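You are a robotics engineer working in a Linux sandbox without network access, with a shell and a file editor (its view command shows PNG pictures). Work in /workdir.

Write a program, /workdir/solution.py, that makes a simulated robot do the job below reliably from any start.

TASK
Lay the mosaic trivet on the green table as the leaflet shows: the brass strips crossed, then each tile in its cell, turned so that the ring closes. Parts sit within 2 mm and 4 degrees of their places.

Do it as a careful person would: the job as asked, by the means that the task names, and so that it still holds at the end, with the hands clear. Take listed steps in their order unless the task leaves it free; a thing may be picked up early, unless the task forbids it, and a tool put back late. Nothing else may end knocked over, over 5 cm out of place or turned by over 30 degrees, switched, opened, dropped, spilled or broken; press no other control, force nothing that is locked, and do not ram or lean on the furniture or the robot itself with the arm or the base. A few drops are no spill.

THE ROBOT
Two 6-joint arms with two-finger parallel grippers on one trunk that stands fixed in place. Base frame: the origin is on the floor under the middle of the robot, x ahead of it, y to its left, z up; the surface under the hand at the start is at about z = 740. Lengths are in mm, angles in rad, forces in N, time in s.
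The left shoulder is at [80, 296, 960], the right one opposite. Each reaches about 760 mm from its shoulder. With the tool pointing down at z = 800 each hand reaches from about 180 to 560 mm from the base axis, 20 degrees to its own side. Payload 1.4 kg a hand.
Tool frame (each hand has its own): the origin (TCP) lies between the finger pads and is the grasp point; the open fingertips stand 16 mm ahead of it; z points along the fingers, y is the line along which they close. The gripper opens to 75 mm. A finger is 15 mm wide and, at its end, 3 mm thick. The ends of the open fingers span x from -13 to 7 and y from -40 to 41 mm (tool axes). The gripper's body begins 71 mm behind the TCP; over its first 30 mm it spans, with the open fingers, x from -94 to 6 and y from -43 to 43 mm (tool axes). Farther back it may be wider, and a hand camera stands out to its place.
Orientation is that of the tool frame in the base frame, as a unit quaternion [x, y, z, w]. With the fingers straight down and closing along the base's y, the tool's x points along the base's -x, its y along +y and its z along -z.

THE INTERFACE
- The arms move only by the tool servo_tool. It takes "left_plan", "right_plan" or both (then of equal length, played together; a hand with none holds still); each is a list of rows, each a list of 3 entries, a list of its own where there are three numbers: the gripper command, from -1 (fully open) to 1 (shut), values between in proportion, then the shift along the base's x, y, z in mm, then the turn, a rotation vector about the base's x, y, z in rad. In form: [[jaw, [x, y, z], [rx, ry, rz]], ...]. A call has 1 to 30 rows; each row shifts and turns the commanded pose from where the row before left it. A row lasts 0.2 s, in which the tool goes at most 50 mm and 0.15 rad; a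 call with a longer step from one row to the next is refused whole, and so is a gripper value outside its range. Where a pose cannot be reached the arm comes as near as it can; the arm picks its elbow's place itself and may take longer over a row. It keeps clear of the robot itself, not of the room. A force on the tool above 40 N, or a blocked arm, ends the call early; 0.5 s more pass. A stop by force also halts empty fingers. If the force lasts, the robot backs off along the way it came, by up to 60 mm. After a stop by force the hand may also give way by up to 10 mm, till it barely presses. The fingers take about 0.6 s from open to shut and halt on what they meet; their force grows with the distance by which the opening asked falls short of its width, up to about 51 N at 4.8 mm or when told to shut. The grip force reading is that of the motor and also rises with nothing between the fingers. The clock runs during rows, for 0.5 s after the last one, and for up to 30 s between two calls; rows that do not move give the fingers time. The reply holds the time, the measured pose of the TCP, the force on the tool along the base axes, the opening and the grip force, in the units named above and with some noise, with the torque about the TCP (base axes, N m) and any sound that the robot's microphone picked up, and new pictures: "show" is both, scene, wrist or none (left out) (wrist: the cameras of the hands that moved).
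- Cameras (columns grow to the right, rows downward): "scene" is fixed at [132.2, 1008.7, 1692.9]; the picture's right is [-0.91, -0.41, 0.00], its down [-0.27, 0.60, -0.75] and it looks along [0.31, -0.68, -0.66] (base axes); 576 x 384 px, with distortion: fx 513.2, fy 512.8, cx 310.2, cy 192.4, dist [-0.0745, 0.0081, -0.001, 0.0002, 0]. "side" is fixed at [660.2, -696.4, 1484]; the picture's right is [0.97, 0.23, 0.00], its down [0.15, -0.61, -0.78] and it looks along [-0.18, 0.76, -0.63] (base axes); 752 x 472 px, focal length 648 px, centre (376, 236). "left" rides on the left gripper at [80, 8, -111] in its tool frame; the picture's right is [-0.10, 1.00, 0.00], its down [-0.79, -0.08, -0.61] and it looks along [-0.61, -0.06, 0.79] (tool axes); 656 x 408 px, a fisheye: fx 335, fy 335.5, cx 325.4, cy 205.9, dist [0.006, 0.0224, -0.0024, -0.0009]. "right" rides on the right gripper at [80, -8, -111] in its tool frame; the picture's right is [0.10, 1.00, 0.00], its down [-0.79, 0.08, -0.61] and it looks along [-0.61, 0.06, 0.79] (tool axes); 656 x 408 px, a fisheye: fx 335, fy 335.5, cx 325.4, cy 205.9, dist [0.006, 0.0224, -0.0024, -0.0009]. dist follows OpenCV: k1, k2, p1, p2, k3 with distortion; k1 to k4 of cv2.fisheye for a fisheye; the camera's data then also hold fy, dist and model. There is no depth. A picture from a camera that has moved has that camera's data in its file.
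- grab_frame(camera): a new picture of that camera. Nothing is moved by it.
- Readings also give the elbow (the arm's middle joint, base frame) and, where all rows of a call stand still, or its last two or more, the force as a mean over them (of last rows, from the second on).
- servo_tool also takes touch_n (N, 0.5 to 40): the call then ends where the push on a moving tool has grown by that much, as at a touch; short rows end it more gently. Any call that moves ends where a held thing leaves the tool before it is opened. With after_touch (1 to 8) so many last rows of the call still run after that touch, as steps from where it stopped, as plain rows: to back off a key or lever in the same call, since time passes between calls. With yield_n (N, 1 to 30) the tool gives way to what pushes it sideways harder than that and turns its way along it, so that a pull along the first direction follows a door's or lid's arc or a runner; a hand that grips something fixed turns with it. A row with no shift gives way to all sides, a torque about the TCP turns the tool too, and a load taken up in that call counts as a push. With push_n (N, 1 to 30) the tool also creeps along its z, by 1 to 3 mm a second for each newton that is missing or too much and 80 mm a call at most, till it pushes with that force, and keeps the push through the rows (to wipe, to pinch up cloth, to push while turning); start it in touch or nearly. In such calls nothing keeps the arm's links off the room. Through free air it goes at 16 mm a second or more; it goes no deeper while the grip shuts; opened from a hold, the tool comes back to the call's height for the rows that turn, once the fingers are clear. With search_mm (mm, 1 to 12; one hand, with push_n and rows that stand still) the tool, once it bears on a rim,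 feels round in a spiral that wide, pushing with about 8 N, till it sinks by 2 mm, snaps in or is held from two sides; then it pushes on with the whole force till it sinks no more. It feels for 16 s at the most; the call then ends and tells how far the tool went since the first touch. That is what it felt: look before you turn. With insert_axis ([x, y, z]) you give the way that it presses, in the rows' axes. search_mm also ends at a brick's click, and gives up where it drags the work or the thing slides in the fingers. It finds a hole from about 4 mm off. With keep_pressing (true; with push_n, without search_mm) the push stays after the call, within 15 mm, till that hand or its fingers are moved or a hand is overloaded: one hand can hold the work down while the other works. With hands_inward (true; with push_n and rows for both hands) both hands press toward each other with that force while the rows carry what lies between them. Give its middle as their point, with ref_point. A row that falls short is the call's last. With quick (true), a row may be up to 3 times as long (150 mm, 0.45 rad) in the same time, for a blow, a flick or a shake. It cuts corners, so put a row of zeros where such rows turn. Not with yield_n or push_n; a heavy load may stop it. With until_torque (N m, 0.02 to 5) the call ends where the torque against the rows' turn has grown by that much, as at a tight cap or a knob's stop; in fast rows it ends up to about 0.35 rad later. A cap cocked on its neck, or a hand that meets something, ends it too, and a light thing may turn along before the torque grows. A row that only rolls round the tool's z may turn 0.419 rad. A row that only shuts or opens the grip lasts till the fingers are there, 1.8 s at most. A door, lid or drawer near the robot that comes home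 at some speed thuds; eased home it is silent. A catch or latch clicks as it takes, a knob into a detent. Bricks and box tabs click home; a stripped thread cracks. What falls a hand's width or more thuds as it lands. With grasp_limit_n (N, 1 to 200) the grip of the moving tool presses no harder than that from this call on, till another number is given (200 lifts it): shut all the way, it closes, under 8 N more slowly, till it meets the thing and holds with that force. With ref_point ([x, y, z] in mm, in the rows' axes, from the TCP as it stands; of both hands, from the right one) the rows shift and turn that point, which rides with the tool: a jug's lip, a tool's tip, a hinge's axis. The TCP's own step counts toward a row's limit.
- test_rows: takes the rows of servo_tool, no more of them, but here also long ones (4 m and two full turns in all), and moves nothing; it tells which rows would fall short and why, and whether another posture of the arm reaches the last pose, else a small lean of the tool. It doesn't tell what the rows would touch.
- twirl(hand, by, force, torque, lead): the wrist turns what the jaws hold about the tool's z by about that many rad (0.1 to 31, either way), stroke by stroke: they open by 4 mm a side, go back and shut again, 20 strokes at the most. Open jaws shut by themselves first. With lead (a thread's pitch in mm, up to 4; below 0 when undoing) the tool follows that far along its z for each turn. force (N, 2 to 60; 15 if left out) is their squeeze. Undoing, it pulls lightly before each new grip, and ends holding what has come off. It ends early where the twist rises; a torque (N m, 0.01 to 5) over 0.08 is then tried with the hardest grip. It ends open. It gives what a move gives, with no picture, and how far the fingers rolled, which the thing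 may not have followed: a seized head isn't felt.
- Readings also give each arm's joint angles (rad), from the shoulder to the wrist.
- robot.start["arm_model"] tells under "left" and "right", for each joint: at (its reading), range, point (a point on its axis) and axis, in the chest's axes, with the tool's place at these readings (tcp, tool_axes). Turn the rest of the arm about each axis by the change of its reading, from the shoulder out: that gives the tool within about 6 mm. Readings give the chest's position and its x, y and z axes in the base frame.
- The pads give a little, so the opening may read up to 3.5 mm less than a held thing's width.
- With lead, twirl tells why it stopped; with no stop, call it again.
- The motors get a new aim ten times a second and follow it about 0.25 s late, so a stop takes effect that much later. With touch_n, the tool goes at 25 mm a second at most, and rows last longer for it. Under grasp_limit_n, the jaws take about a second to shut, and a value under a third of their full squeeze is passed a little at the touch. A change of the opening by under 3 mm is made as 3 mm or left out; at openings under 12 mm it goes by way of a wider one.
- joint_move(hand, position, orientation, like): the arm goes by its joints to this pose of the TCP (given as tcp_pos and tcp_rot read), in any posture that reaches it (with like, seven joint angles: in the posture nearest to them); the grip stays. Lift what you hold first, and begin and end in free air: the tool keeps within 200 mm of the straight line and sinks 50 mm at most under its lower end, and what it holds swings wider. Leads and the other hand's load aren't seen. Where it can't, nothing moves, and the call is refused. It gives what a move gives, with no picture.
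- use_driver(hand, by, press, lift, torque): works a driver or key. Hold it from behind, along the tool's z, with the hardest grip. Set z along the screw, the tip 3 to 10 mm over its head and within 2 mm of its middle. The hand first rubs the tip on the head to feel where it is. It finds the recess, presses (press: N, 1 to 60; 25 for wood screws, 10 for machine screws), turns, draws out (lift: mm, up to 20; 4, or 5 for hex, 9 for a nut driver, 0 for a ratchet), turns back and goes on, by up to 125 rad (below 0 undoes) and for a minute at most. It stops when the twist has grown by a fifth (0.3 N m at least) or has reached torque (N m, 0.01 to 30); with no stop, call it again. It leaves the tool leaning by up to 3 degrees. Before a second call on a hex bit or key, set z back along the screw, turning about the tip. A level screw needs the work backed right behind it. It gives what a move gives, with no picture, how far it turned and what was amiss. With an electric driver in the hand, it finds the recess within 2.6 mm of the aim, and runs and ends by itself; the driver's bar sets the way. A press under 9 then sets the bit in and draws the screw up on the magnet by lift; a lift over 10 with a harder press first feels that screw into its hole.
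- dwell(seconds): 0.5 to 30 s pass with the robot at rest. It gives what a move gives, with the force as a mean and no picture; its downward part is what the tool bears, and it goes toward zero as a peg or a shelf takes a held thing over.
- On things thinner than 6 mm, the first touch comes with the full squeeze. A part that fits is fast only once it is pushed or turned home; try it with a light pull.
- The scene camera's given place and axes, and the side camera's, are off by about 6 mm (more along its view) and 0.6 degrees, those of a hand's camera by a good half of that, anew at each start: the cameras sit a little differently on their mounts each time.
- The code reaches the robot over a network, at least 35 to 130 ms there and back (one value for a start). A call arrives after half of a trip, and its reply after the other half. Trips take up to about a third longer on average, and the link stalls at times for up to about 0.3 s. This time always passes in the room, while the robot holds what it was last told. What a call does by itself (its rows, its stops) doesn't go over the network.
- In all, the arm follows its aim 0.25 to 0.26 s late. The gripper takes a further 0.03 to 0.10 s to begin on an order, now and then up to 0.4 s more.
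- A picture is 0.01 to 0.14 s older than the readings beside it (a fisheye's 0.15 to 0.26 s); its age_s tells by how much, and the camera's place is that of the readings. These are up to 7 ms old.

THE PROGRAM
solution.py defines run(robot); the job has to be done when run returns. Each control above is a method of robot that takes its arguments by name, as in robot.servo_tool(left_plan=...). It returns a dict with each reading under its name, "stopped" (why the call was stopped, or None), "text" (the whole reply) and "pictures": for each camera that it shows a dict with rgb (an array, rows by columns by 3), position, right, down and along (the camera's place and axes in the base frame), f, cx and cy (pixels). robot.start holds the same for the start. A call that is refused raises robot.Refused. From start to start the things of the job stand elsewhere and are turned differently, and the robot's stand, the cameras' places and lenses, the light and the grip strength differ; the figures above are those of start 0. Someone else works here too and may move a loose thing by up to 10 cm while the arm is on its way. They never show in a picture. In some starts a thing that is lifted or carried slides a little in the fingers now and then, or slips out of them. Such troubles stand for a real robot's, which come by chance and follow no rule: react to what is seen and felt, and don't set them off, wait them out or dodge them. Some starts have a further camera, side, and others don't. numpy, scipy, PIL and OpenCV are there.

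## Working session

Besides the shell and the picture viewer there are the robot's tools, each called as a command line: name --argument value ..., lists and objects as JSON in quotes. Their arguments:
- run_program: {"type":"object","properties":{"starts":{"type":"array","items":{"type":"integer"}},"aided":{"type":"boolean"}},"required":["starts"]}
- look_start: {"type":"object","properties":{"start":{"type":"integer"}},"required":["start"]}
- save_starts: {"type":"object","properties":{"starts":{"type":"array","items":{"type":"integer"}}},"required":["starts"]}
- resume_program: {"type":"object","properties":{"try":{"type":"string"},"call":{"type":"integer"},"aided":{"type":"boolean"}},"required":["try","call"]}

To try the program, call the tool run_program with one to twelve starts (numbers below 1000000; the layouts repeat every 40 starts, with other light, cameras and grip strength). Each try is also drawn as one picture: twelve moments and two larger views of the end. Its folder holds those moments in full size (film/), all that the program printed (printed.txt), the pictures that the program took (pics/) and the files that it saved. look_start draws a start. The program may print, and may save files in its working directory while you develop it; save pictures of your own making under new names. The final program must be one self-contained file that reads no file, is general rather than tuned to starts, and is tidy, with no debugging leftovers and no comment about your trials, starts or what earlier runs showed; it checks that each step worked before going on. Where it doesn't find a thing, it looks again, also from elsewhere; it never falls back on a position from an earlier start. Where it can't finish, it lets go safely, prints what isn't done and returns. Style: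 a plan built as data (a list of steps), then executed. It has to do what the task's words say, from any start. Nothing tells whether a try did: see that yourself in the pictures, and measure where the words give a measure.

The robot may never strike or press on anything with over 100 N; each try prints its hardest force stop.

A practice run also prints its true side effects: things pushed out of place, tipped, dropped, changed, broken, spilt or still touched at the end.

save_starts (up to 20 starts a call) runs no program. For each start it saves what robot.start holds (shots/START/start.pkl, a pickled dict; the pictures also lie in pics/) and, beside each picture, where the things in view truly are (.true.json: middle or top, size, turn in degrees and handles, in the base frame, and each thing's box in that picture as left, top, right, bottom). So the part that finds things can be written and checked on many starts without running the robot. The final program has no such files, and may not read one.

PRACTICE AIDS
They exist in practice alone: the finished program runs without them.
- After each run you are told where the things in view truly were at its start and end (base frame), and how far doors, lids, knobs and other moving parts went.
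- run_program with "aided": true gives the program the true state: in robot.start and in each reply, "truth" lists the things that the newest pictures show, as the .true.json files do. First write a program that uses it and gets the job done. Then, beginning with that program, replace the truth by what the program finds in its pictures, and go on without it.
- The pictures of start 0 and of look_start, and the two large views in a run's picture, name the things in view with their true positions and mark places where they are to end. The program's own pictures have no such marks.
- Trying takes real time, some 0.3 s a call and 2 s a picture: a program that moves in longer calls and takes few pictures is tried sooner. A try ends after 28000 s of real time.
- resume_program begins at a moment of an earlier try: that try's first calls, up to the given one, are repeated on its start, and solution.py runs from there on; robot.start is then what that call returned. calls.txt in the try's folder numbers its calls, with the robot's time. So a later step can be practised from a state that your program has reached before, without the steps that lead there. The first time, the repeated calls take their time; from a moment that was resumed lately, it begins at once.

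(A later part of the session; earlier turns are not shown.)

View /workdir/view/a.png

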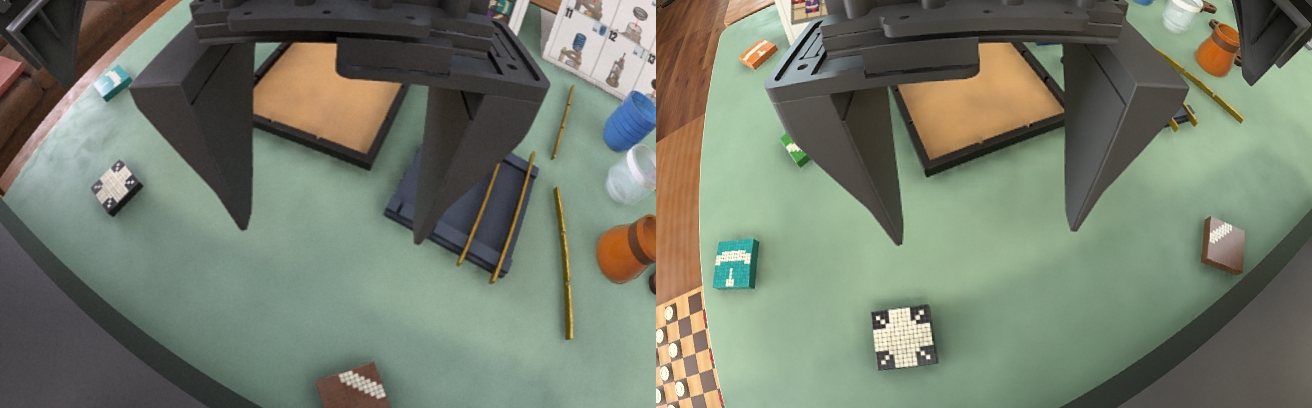

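```bash
cd /workdir; ls; cat build.sh; wc -l src/*.py; cat src/p7_job.py
```

```text
__pycache__
build.sh
dev
pics
runs
shots
solution.py
src
start0
sum.sh
tr.sh
view
#!/bin/sh
cd /workdir
if [ "$1" = final ]; then cat src/p*.py | grep -v '#D$' > solution.py; else cat src/p*.py dev/hook.py $2 > solution.py; fi
python -m py_compile solution.py && wc -l solution.py
   319 src/p1_model.py
   204 src/p2_vision.py
   122 src/p3_arm.py
   415 src/p4_world.py
   332 src/p5_planner.py
   115 src/p6_motion.py
   606 src/p7_job.py
  2113 total


# ---------------------------------------------------------------------------- doing the job

# Where the left hand looks from: x, y, height over the table, yaw and lean. The right mirrors it.
SURVEY = ((300, 200, 160, -5, 7), (490, 320, 170, -60, 0), (560, 330, 170, 60, 20), (530, 240, 160, 57, 12),
          (540, 240, 170, 25, 12), (540, 90, 160, -20, 22), (420, 70, 170, -10, 2), (270, 90, 170, -20, -12))
HANDOVER = (420.0, 0.0, 130.0)
SURVEY_SHIFTS = ((0, 0, 0), (-25, -35, 22), (15, 40, -22))

# A part goes in tilted, so that one corner or end leads. A leg of its way takes some rows and
# ends with the lead so far short of its place, so deep under the rim and so far aside, and with
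# the part so tilted and so turned about the lead (degrees). Aims beyond a contact press on it.
Leg = namedtuple("Leg", "rows short depth aside tilt swing")
Way = namedtuple("Way", "hover catch home aim proud release")
STRIP_WAY = Way(Leg(0, 2.5, -5, 0, 3.5, 0),
                (Leg(3, 2.5, 3, 0, 3.5, 0), Leg(2, 2.5, 5, 3, 3.5, 0), Leg(4, 2.5, 6, -3, 3.5, 0),
                 Leg(2, 2.5, 7, 0, 3.5, 0)),
                (Leg(3, -4, 9, 0, 3.5, 0), Leg(2, -6, 10, 2.5, 3.5, 0), Leg(4, -6, 11, -2.5, 3.5, 0),
                 Leg(3, -6, 12, 0, 1, 0), Leg(3, -6, 13, 0, 0, 2), Leg(6, -6, 14, 0, 0, -2),
                 Leg(3, -3, 16, 0, 0, 0)),
                (1.6, 1.3, 4, 0.8), 2.5, 14.0)
TILE_WAY = Way(Leg(0, 2.5, -5, 0, 4.5, 0),
               (Leg(5, 2.5, 7, 0, 4.5, 0),),
               (Leg(4, -5, 8, 0, 4.5, 0), Leg(2, -5, 9, 0, 3.5, 2), Leg(4, -5, 10, 0, 2, -2),
                Leg(3, -3, 13, 0, 0, 0)),
               (2.0, 2.0, 4.5, 1.0), 7.0, 53.0)


def strip_doubt(along, across, height, pitch, yaw):
    return np.diag(np.r_[along, across, height, np.radians([0.1, pitch, yaw])] ** 2)


class Job:
    def __init__(self, robot):
        self.world = World(robot.start)
        self.planner = Planner(self.world)
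        self.motion = Motion(robot, self.world, self.planner)
        self.arms = list(self.world.arms.values())
        self.surveys = 0
        self.sure = False

    # ---- looking

    def survey(self):
        """Look over the whole table, each time from other places, for the frame and every loose part."""
        world, taken = self.world, []
        ahead, aside, swing = SURVEY_SHIFTS[self.surveys % len(SURVEY_SHIFTS)]
        self.surveys += 1
        for arm in self.arms:
            self.motion.set_jaws(arm, OPEN)
        for stations in zip(SURVEY, SURVEY[::-1]):
            self.motion.play({arm: self.planner.path(arm, hand_pose(
                (x + ahead, (y + aside) * arm.side, world.table + height), (yaw + swing) * arm.side, lean))
                for arm, (x, y, height, yaw, lean) in zip(self.arms, stations)})
            pictures = self.motion.pictures(self.arms)
            taken += [(arm, arm.joints, pictures[arm.hand]) for arm in self.arms]
        if world.frame.pose is None:
            for arm in self.arms:
                arm.find_mount([picture for owner, _, picture in taken if owner is arm])
        shots = [(arm, joints, arm.view(picture, joints)) for arm, joints, picture in taken]
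        if not world.find_frame(shots):
            raise Trouble("the frame wasn't found")
        world.find_parts([view for _, _, view in shots])
        dbg_world(world)  #D

    def looks_at(self, part, count):
        """Pictures of a part from some unlike viewpoints, taken as they are asked for."""
        for arm, tool in islice(self.planner.views_of(part), count):
            self.motion.set_jaws(arm, OPEN)
            self.motion.travel(arm, tool)
            yield arm, self.motion.look(arm)

    def sight_frame(self, arm, view):
        """Find the frame in a close picture, which tells where the hand truly is."""
        boxes = [(part.pose, part.half) for part in self.world.loose_parts()]
        if arm.held:
            boxes.append((arm.tool @ arm.grip, arm.held.half))
        found = any(self.world.sight_frame(arm, arm.joints, view, boxes, doubt)
                    for doubt in (spread(0.3, 0.01, 0.1, 0.01), spread(8, 0.01, 4, 0.01)))
        if found:
            arm.correction = view.eye @ inverse(arm.tool_at(arm.joints) @ arm.mount)
        return found

    def sight_part(self, view, part, doubt):
        """Find a part near where it is thought to lie. Tells whether it was there."""
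        boxes, doubt = self.world.boxes(part), in_axes(doubt, inverse(uppermost(part.pose))[:3, :3])
        seen = fit(view, part, part.pose, doubt, boxes)
        show(view, part, seen, boxes, part.name)  #D
        dbg("    part sup %.2f vis %.2f" % (seen.support, seen.visible), dbg_step(part.pose, seen.pose, levelled(part.pose) @ uppermost(part.pose)))  #D
        surprise = step_between(part.pose, seen.pose)
        if seen.support > 0.5 and seen.visible > 0.25 and surprise @ np.linalg.solve(doubt, surprise) < 30:
            part.pose = seen.pose
            return True
        return False

    def sight_held(self, arm):
        """See where the fingers are over the frame. Tells whether it also showed how the part sits in them."""
        arm.correction = np.eye(4)
        view, part = self.motion.look(arm), arm.held
        self.check_grip(arm)
        doubts = ((spread(2, 2, 1), spread(5, 7, 2)) if isinstance(part, Tile)
                  else (strip_doubt(3, 0.7, 0.5, 0.3, 0.7), strip_doubt(8, 1, 2, 2, 1)))
        seen = fit(view, part, arm.tool @ arm.grip, doubts[0])
        if seen.support < 0.75:
            seen = max(seen, fit(view, part, arm.tool @ arm.grip, doubts[1]), key=lambda other: other.support)
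        show(view, part, seen, (), "held")  #D
        dbg("    held sup %.2f vis %.2f" % (seen.support, seen.visible), dbg_step(arm.tool @ arm.grip, seen.pose))  #D
        if seen.support > 0.58:
            arm.grip = inverse(arm.tool) @ seen.pose
        if not self.sight_frame(arm, view):
            raise Trouble("the frame isn't where it was")
        return seen.support > 0.58

    def inspect_strip(self, strip):
        """Look at a strip from its side, to see how it lies and where its notches are."""
        for _, view in self.looks_at(strip, 3):
            boxes = self.world.boxes(strip)
            seen, other = (strip_fit(view, strip.pose, self.world.table, boxes, flat)
                           for flat in (strip.flat, not strip.flat))
            dbg("    side", "%.2f %.2f" % (seen.support, other.support))  #D
            seen = other if other.support > seen.support + 0.15 else seen
            show(view, strip, seen, boxes, "side")  #D
            evidence = notch_evidence(view, seen.pose)
            dbg("    side sup %.2f vis %.2f notch %.2f" % (seen.support, seen.visible, evidence), seen.pose[:3, 3], np.degrees(seen.pose[2, :2]))  #D
            if seen.support > 0.65 and seen.visible > 0.5 and abs(evidence) > 0.6:
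                level = abs(seen.pose[2, 0]) < LEVEL or self.planner.room(strip, seen.pose, boxes) > 8
                strip.pose = levelled(seen.pose) if level else seen.pose
                strip.pose = strip.pose @ spin(0 if evidence > 0 else np.pi, AHEAD)
                strip.inspected = True
                return
        raise Trouble("a strip isn't where it was")

    def inspect_tile(self, tile):
        """Find a tile that lies only roughly where it is thought to."""
        if not any(self.world.find_again(tile, view) for _, view in self.looks_at(tile, 2)):
            raise Trouble(f"the {tile.name} isn't where it was")

    def shows_seated(self, view, part, seat):
        where, tile = self.world.frame.pose @ seat, isinstance(part, Tile)
        boxes = [box for box in self.world.boxes(part) if not np.allclose(box[0], where)]
        seen = fit(view, part, where, spread(0.6, 3, 0.8, 3) if tile else strip_doubt(0.6, 0.6, 3, 2, 0.3), boxes)
        if tile:
            # A faint outline lets a free fit tilt, so a level fit that is as good counts first.
            level = fit(view, part, where, spread(0.5, 0.4, 0.6, 0.4), boxes)
            seen = level if level.support > max(0.66, seen.support - 0.05) else seen
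        show(view, part, seen, boxes, "seat")  #D
        off = apply(inverse(where) @ seen.pose, part_points(part)) - part_points(part)
        dbg("    SEAT sup %.2f vis %.2f" % (seen.support, seen.visible), dbg_step(where, seen.pose, self.world.frame.pose), np.abs(off).max(0))  #D
        return seen.support > 0.5 and seen.visible > 0.3 and np.abs(off).max() < 2.3

    def confirm(self, part, seat):
        """Whether the part is in its seat, as seen from up to three sides."""
        seen, part.pose = part.pose, self.world.frame.pose @ seat
        if any(self.sight_frame(arm, view) and self.shows_seated(view, part, seat)
               for arm, view in self.looks_at(part, 3)):
            return True
        part.pose = seen
        return False

    # ---- picking up and setting down

    def align(self, arm, target, point, within):
        """Settle till a point that rides with the tool is near enough along, across, in height and in yaw."""
        across = target[:3, 1] * (1, 1, 0)
        for attempt in range(6):
            miss = (arm.tool @ point - target @ point)[:3] @ np.c_[np.cross(across, UP), across, UP]
            miss = np.r_[miss, np.degrees(world_step(target, arm.tool)[5])]
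            dbg("    align", miss.round(1))  #D
            if np.abs(miss / within).max() < 1 + 0.15 * attempt:
                return
            self.motion.settle(arm, target)
        raise Trouble("the hand doesn't get to its place")

    def check_grip(self, arm, slack=0.0):
        excess = arm.width - extent(arm.held, arm.grip[1])
        if not -3.6 - slack < excess < 1.8 + slack or arm.width < 0.6:
            part, arm.held = arm.held, None
            raise Trouble(f"the {part.name} isn't between the fingers")

    def approach(self, part, grasp, width):
        """Bring the hand over a part and see from there where it truly lies."""
        arm, tool, tile = grasp.arm, part.pose @ grasp.twist @ grasp.hold, isinstance(part, Tile)
        self.motion.set_jaws(arm, width)
        self.motion.travel(arm, pose(UP * HOVER + unit(tool[:3, 0] * (1, 1, 0)) * (0 if tile else 30)) @ tool)
        doubt = spread(8, 2, 6, 4) if tile else strip_doubt(3, 5, 1.5, 0.3, 3)
        if not (self.sight_part(self.motion.look(arm), part, doubt)
                or self.sight_part(self.motion.look(arm), part, 3 * doubt)):
            raise Trouble(f"the {part.name} isn't where it was")
        self.motion.play({arm: [arm.joints_for(pose(UP * 22) @ part.pose @ grasp.twist @ grasp.hold) + arm.sag]}, 15.0)

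    def pick(self, part, grasp):
        motion, arm = self.motion, grasp.arm

        def tool(lift=0.0):
            return pose(UP * lift) @ part.pose @ grasp.twist @ grasp.hold

        self.approach(part, grasp, grasp.width)
        if isinstance(part, Tile):
            motion.settle(arm, tool(1))
            if lean_of(tool()) < 43:
                self.sight_part(motion.look(arm), part, spread(2, 1, 2))
            self.align(arm, tool(), TIPS, (4, 3, 1.8, 2.5))
        elif grasp.exact and not part.flat and abs(part.pose[2, 0]) < LEVEL:
            motion.settle(arm, tool(7))
            part.pose = pose(UP * motion.touch(arm, tool(-3))) @ part.pose
            self.sight_part(motion.look(arm), part, strip_doubt(4, 2, 0.4, 0.2, 1))
            self.align(arm, tool(), TIPS, (3, 1.5, 2, 1.2))
        else:
            motion.settle(arm, tool(9))
            self.sight_part(motion.look(arm), part, strip_doubt(3, 2, 1, 0.7, 1))
            self.align(arm, tool(9), TIPS, (5, 2, 5, 2))
            motion.touch(arm, tool(2 if part.flat else 1))
        motion.set_jaws(arm, 0)
        dbg("    width", arm.width)  #D
        grip = inverse(grasp.hold)
        slip = step_between(grip, inverse(arm.tool) @ part.pose @ grasp.twist)
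        closing = np.tile(np.abs(grasp.hold[:3, 1]) > 0.5, 2)
        arm.held, arm.grip = part, stepped(grip, slip * (closing ^ [True, True, True, False, False, False]))
        self.check_grip(arm, 0 if grasp.exact else 14)
        motion.shift(arm, UP * 34)

    def let_go(self, arm, width):
        self.motion.relax(arm)
        arm.held.pose, arm.held = arm.tool @ arm.grip, None
        self.motion.set_jaws(arm, width)
        self.motion.shift(arm, UP * 30)

    def set_down(self, arm, goal):
        part = arm.held
        self.motion.travel(arm, pose(UP * 20) @ goal @ inverse(arm.grip))
        self.motion.glide(arm, [(8, pose(UP * -7) @ goal @ inverse(arm.grip))], 5)
        self.let_go(arm, min(arm.width + 15, OPEN))
        part.pose = levelled(part.pose)
        part.pose[2, 3] = goal[2, 3]
        if isinstance(part, Strip):
            part.inspected = False

    def take(self, part, goals, pinches=None):
        """Pick the part up for one of the goals and give the move, or else only bring it to a better place."""
        move, final = self.planner.route(part, goals, pinches)
        dbg("  move", part.name, move.grasp.arm.hand, "cost %.1f" % move.cost, final, "lean %.0f" % np.degrees(np.arcsin(-(part.pose @ move.grasp.hold)[2, 0])), "back %.0f" % np.linalg.norm(apply(move.grasp.hold, (0, 0, 16))[:2]), "twist %.0f" % np.degrees(np.linalg.norm(turn_vector(move.grasp.twist[:3, :3]))), "from", part.pose[:2, 3].round(), "to", move.goal[:2, 3].round())  #D
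        self.pick(part, move.grasp)
        if final:
            return move
        self.set_down(move.grasp.arm, move.goal)
        if isinstance(part, Tile) and not move.grasp.exact:
            self.inspect_tile(part)
        return None

    def shift_to(self, part, spots):
        """Move the part to one of the spots on the table, or else to one from which it can be taken there."""
        move = self.take(part, dict.fromkeys(self.arms, spots))
        if move:
            self.set_down(move.grasp.arm, move.goal)

    # ---- drawing far tiles in

    def swing(self, arm, slopes, angle):
        """Rest the end of the held strip on the table, and turn it in a loose grip to the angle."""
        motion, tools = self.motion, self.planner.swing_way(arm, slopes, angle)
        motion.travel(arm, pose(UP * 20) @ tools[0])
        motion.squeeze(arm, LOOSE)
        arm.grip = swung(arm.grip, angle)
        try:
            motion.glide(arm, [(4, pose(UP * -4) @ tool) for tool in tools], 3)
        finally:
            motion.squeeze(arm, FIRM)
        self.check_grip(arm)

    def sight_from_rake(self, arm, tile):
< truncated lines 297-317 >
...lf[2] / np.tan(np.radians(slope))
            return raking_pose(arm, behind + overhang + along * run + UP * (lift - tile.half[2]), slope)

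        slope = next((slope for slope in (60, 55, 50, 45) if self.planner.strain(arm, tool(slope, 0, 15)) < 2), 40)
        self.motion.travel(arm, tool(slope, 0, 70))
        self.motion.settle(arm, tool(slope, 0, 40))
        self.align(arm, tool(slope, 0, 40), arm.grip @ (STRIP_HALF[0], 0, 0, 1), (4, 3, 5, 3))
        run = np.linalg.norm(way) + 9
        self.motion.glide(arm, [(10, tool(slope, 0, -3)), (16, tool(slope, run, -2))], 2)
        self.motion.glide(arm, [(3, tool(slope, run - 14, 5)), (5, tool(slope, run - 14, 60))], 1)
        tile.pose = pose(way) @ tile.pose

    def take_rake(self, arm):
        """Take a standing strip by its end and swing it round till it points along the fingers."""
        for _ in range(MOVES):
            strip = min((strip for strip in self.world.strips if not strip.flat), default=None,
                        key=lambda strip: np.linalg.norm(strip.pose[:2, 3] - (330, 120 * arm.side)))
            if strip is None:
                break
            if not strip.inspected:
                self.inspect_strip(strip)
            elif self.take(strip, {arm: self.planner.free_spots(strip)}, RAKE_PINCHES):
                arm.grip = arm.grip @ spin(np.pi * (arm.grip[2, 2] > 0), AHEAD)
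                arm.grip = arm.grip @ spin(np.pi * (arm.grip[0, 0] > 0))
                self.swing(arm, (100, 125), 103)
                return self.motion.shift(arm, UP * 45)
        raise Trouble("there is no strip to rake with")

    def draw_in(self, arm, tile):
        """Clear the way in front of a far tile, and rake it in with a strip."""
        way = inward(arm, tile)
        for other in self.world.tiles.values():
            if other is not tile and other.pose is not None and any(
                    np.linalg.norm(other.pose[:3, 3] - tile.pose[:3, 3] - way * run) < 62 for run in (35, 70)):
                self.shift_to(other, self.planner.free_spots(other)[:24])
        self.take_rake(arm)
        for _ in range(2):
            self.sight_from_rake(arm, tile)
            way = self.planner.pull(arm, tile, FULL_REACH - 20)
            dbg("  pull", tile.name, arm.hand, tile.pose[:3, 3], way)  #D
            if way is None:
                break
            self.rake(arm, tile, way)
        self.put_away(arm)

    def gather_tiles(self, _):
        """See that every tile is found, and that none lies too far out for the fingers."""
        tiles = self.world.tiles.values()
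        for _ in range(3):
            pairs = [(min(self.arms, key=lambda arm: distance_from(arm, tile.pose[:3, 3])), tile)
                     for tile in tiles if tile.pose is not None]
            far = [(arm, tile) for arm, tile in pairs if self.planner.pull(arm, tile, FULL_REACH) is not None]
            if not far:
                break
            self.draw_in(*min(far, key=lambda pair: pair[1].pose[0, 3]))
            self.survey()
        if any(tile.pose is None for tile in tiles):
            raise Trouble("a tile wasn't found")

    def put_away(self, arm):
        """Set down what the arm holds on bare table."""
        if isinstance(arm.held, Strip) and arm.grip[2, 0] > 0.9:
            self.swing(arm, (60, 0), 30)
            self.let_go(arm, 20)
        else:
            self.set_down(arm, self.planner.resting_place(arm))

    # ---- turning strips over

    def stand_up(self, strip, seat):
        """Stand a flat strip on edge, the way up that the seat needs, by passing it from hand to hand."""
        place = pose((*HANDOVER[:2], self.world.table + HANDOVER[2]))
        goals = {arm: [place @ spin(arm.side * np.pi / 4, AHEAD) @ spin(about) @ inverse(uppermost(seat))
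                       for about in (0, np.pi)] for arm in self.arms}
        move = self.take(strip, goals)
        if move is None:
            return
        motion, giver = self.motion, move.grasp.arm
        taker = next(arm for arm in self.arms if arm is not giver)
        motion.travel(giver, move.goal @ inverse(giver.grip))
        motion.settle(giver, move.goal @ inverse(giver.grip))
        strip.pose = giver.tool @ giver.grip
        side = uppermost(seat) @ spin(0 if strip.pose[0, 0] > 0 else np.pi)

        def tool(depth):
            return strip.pose @ side @ grasp_pose(STRIP_HALF[2] - depth, 50, 10)

        def finds_strip(depth):
            motion.set_jaws(taker, 30)
            motion.settle(taker, tool(depth))
            motion.set_jaws(taker, 0)
            dbg("    probe", depth, taker.width, giver.width, dbg_step(tool(depth), taker.tool))  #D
            return taker.width > 0.6

        motion.set_jaws(taker, 30)
        motion.travel(taker, tool(-50), alone=False)
        motion.look(taker)  #D
        first = next((depth for depth in range(-6, 20, 4) if finds_strip(depth)), None)
        if first is None or not finds_strip(first + 4):
            motion.shift(taker, -60 * taker.tool[:3, 2])
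            raise Trouble("the other hand doesn't find the strip")
        giver.held, taker.held = None, strip
        taker.grip = inverse(side @ grasp_pose(-2, 50, 10))
        motion.set_jaws(giver, 30)
        motion.shift(giver, -60 * giver.tool[:3, 2])
        self.check_grip(taker)
        self.put_away(taker)

    def lay_flat(self, strip):
        """Tip over a strip that stands the wrong way up."""
        tipped = pose((0, 0, 3)) @ spin(np.pi / 4, AHEAD)
        self.shift_to(strip, [spot @ uppermost(spot) @ tipped @ inverse(uppermost(spot))
                              for spot in self.planner.free_spots(strip)[:24]])

    # ---- putting in

    def leading_corner(self, arm, seat):
        """The direction, in the frame's axes, of the end or corner that goes in first: one that the camera sees."""
        lead = np.round(unit((seat @ inverse(arm.grip))[:3, 0] * (1, 1, 0)))
        if isinstance(arm.held, Strip):
            return lead
        sideways = np.cross(UP, lead)
        beside = [np.linalg.norm((other.seat - seat)[:3, 3] - PITCH * sideways) < 9 for other in self.world.frame.parts]
        return lead - sideways if any(beside) else lead + sideways

    def insert(self, arm, seat):
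        """Lower the part's lead into its seat, push it against the sides there, and then all of it down."""
        frame, motion, part = self.world.frame, self.motion, arm.held
        way = TILE_WAY if isinstance(part, Tile) else STRIP_WAY
        lead = self.leading_corner(arm, seat)
        corner = seat[:3, 3] + lead * part.half[0] - UP * part.half[2]
        leading = inverse(seat) @ np.r_[corner, 1]

        def tool(leg):
            place = corner - lead * leg.short + np.cross(UP, lead) * leg.aside + UP * (WALL_HEIGHT - leg.depth)
            axes = turn(UP * np.radians(leg.swing)) @ turn(np.cross(UP, lead) * np.radians(leg.tilt))
            return frame.pose @ pose(place, axes) @ pose(-corner) @ seat @ inverse(arm.grip)

        def follow(legs, tail):
            motion.glide(arm, [(leg.rows, tool(leg)) for leg in legs], tail)
            where = inverse(frame.pose) @ arm.tool @ arm.grip
            dbg("    went lead", ((where @ leading)[:3] - corner).round(1), dbg_step(seat, where, np.eye(4)), lead[:2], arm.width)  #D
            return where

        motion.travel(arm, tool(way.hover._replace(depth=-20)))
        for tries in range(4):
            if not self.sight_held(arm) and tries > 1:
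                break
            motion.settle(arm, tool(way.hover))
            self.sight_frame(arm, motion.look(arm))
            self.align(arm, tool(way.hover), arm.grip @ leading, way.aim)
            if (follow(way.catch, 3) @ leading)[2] < WALL_HEIGHT - 1.8:
                if (follow(way.home, 4) - seat)[2, 3] < way.proud:
                    return self.let_go(arm, way.release)
            self.motion.look(arm)  #D
            motion.shift(arm, UP * 22)
        raise Trouble(f"the {part.name} doesn't go in")

    def lay(self, part, seats):
        """Move a part toward one of its seats. Tells whether it is in."""
        frame = self.world.frame
        move = self.take(part, dict.fromkeys(self.arms, [frame.pose @ seat for seat in seats]))
        if move is None:
            return False
        arm, seat = move.grasp.arm, min(seats, key=lambda seat: np.abs(frame.pose @ seat - move.goal).sum())
        self.insert(arm, seat)
        view = self.motion.look(arm) if isinstance(part, Tile) else None
        if not (view and self.sight_frame(arm, view) and self.shows_seated(view, part, seat)
                or self.confirm(part, seat)):
            raise Trouble(f"the {part.name} isn't in its seat")
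        frame.take_in(part, seat)
        return True

    def already_in(self, part, seats):
        """Whether a part that was taken for loose is in one of its seats after all."""
        frame = self.world.frame
        for seat in seats:
            off = step_between(frame.pose @ seat, part.pose)
            if np.linalg.norm(off[:3]) < 10 and np.linalg.norm(off[3:]) < 0.15 and self.confirm(part, seat):
                frame.take_in(part, seat)
                return True
        return False

    def choose_strip(self, seat):
        """The nearest strip that stands the right way up, else a flat one, else any."""
        middle = (self.world.frame.pose @ seat)[:3, 3]
        loose = sorted((part for part in self.world.loose_parts() if isinstance(part, Strip)),
                       key=lambda strip: np.linalg.norm(strip.pose[:3, 3] - middle))
        for strip in loose:
            if not strip.inspected:
                self.inspect_strip(strip)
            if strip.pose[2, 2] * seat[2, 2] > 0.7:
                return strip
        if len(loose) + len(self.world.frame.parts) < 4 and not any(strip.flat for strip in loose):
            raise Trouble("a strip wasn't found")
        return max(loose, key=lambda strip: strip.flat)

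    def lay_strip(self, seat):
        seats = [seat, seat @ spin(np.pi)]
        for _ in range(MOVES):
            strip = self.choose_strip(seat)
            if strip.flat:
                self.stand_up(strip, seat)
            elif strip.pose[2, 2] * seat[2, 2] < 0:
                self.lay_flat(strip)
            elif self.already_in(strip, seats) or self.lay(strip, seats):
                return
        raise Trouble("no strip gets to the seat")

    def lay_tile(self, colour):
        tile = self.world.tiles[colour]
        if tile in self.world.frame.parts:
            return
        if tile.pose is None:
            raise Trouble(f"the {tile.name} wasn't found")
        seats = [tile.home @ spin(quarter * np.pi / 2) for quarter in range(4 if tile.pattern == "centre" else 1)]
        if not (self.already_in(tile, seats) or any(self.lay(tile, seats) for _ in range(MOVES))):
            raise Trouble(f"the {tile.name} doesn't get to its seat")

    def check_tiles(self, _):
        """Look at the whole trivet once more, and lay any tile that isn't in its seat."""
        frame, tiles = self.world.frame, self.world.tiles
        unseen = [tile for tile in tiles.values() if tile in frame.parts]
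        for tile in unseen:
            tile.pose = frame.pose @ tile.seat
        for arm, view in self.looks_at(unseen[0], 2) if unseen else ():
            if self.sight_frame(arm, view):
                unseen = [tile for tile in unseen if not self.shows_seated(view, tile, tile.seat)]
            if not unseen:
                break
        for tile in unseen:
            if not self.confirm(tile, tile.seat):
                frame.parts.remove(tile)
                raise Trouble(f"the {tile.name} has left its seat")
        for colour in tiles:
            self.lay_tile(colour)

    # ---- going through the plan

    def free_hands(self):
        """Lift the hands off whatever they touch, set down what they hold on bare table, and park them."""
        for arm in self.arms:
            if arm.held and arm.width < 0.6:
                arm.held = None
            if not arm.held:
                self.motion.set_jaws(arm, min(arm.width + 14, OPEN))
            if arm.tool[2, 3] < self.world.table + 80:
                self.motion.shift(arm, UP * (50 if arm.adrift else 35))
        for arm in self.arms:
            if arm.adrift:
                self.motion.regain(arm)
        for arm in self.arms:
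            if arm.held:
                self.put_away(arm)
        for arm in sorted(self.arms, key=lambda arm: arm.side * arm.tool[1, 3]):
            self.motion.park(arm)

    def attempt(self, step):
        """Do a step, starting afresh from a new look at the table after any trouble."""
        for _ in range(ATTEMPTS):
            try:
                if not self.sure:
                    self.free_hands()
                    self.survey()
                    self.sure = True
                step.action(self, step.subject)
                return True
            except Trouble as trouble:
                print(f"{step.name}: {trouble}")
                dbg("TROUBLE", trouble)  #D
                self.planner.troubled += [(arm, arm.tool) for arm in self.arms]
                self.sure = False
        return False

    def leave(self):
        for _ in range(3):
            try:
                return self.free_hands()
            except Trouble as trouble:
                print(f"clearing the hands: {trouble}")


# ---------------------------------------------------------------------------- the plan

# A step that is needed has to be done before any later one can be.
Step = namedtuple("Step", "name action subject needed")
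NOTCHES_UP = pose((0, 0, STRIP_HALF[2])) @ spin(np.pi / 2)
NOTCHES_DOWN = pose((0, 0, STRIP_HALF[2])) @ spin(np.pi, AHEAD)
ATTEMPTS, MOVES = 5, 7

PLAN = [
    Step("all tiles within reach", Job.gather_tiles, None, False),
    Step("lower strip near the handle", Job.lay_strip, pose(AHEAD * PITCH / 2) @ NOTCHES_UP, True),
    Step("lower strip far from the handle", Job.lay_strip, pose(-AHEAD * PITCH / 2) @ NOTCHES_UP, True),
    Step("upper strip on the left", Job.lay_strip, pose(LEFT * PITCH / 2) @ NOTCHES_DOWN, True),
    Step("upper strip on the right", Job.lay_strip, pose(-LEFT * PITCH / 2) @ NOTCHES_DOWN, True),
    *(Step(f"{colour} tile", Job.lay_tile, colour, False)
      for colour in ("black", "purple", "teal", "red", "orange", "brown", "yellow", "green", "blue")),
    Step("every tile in its seat", Job.check_tiles, None, True),
]


def run(robot):
    job, undone = Job(robot), []
    for index, step in enumerate(PLAN):
        dbg("STEP", step.name)  #D
        if not job.attempt(step) and step.needed:
            undone = PLAN[index:]
            break
    job.leave()
    if undone:
        loose = [tile.name for tile in job.world.tiles.values() if tile not in job.world.frame.parts]
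        print(f"Not done: {undone[0].name}, and what follows. Not laid: {', '.join(loose)}.")
    else:
        print("The trivet is laid.")
```

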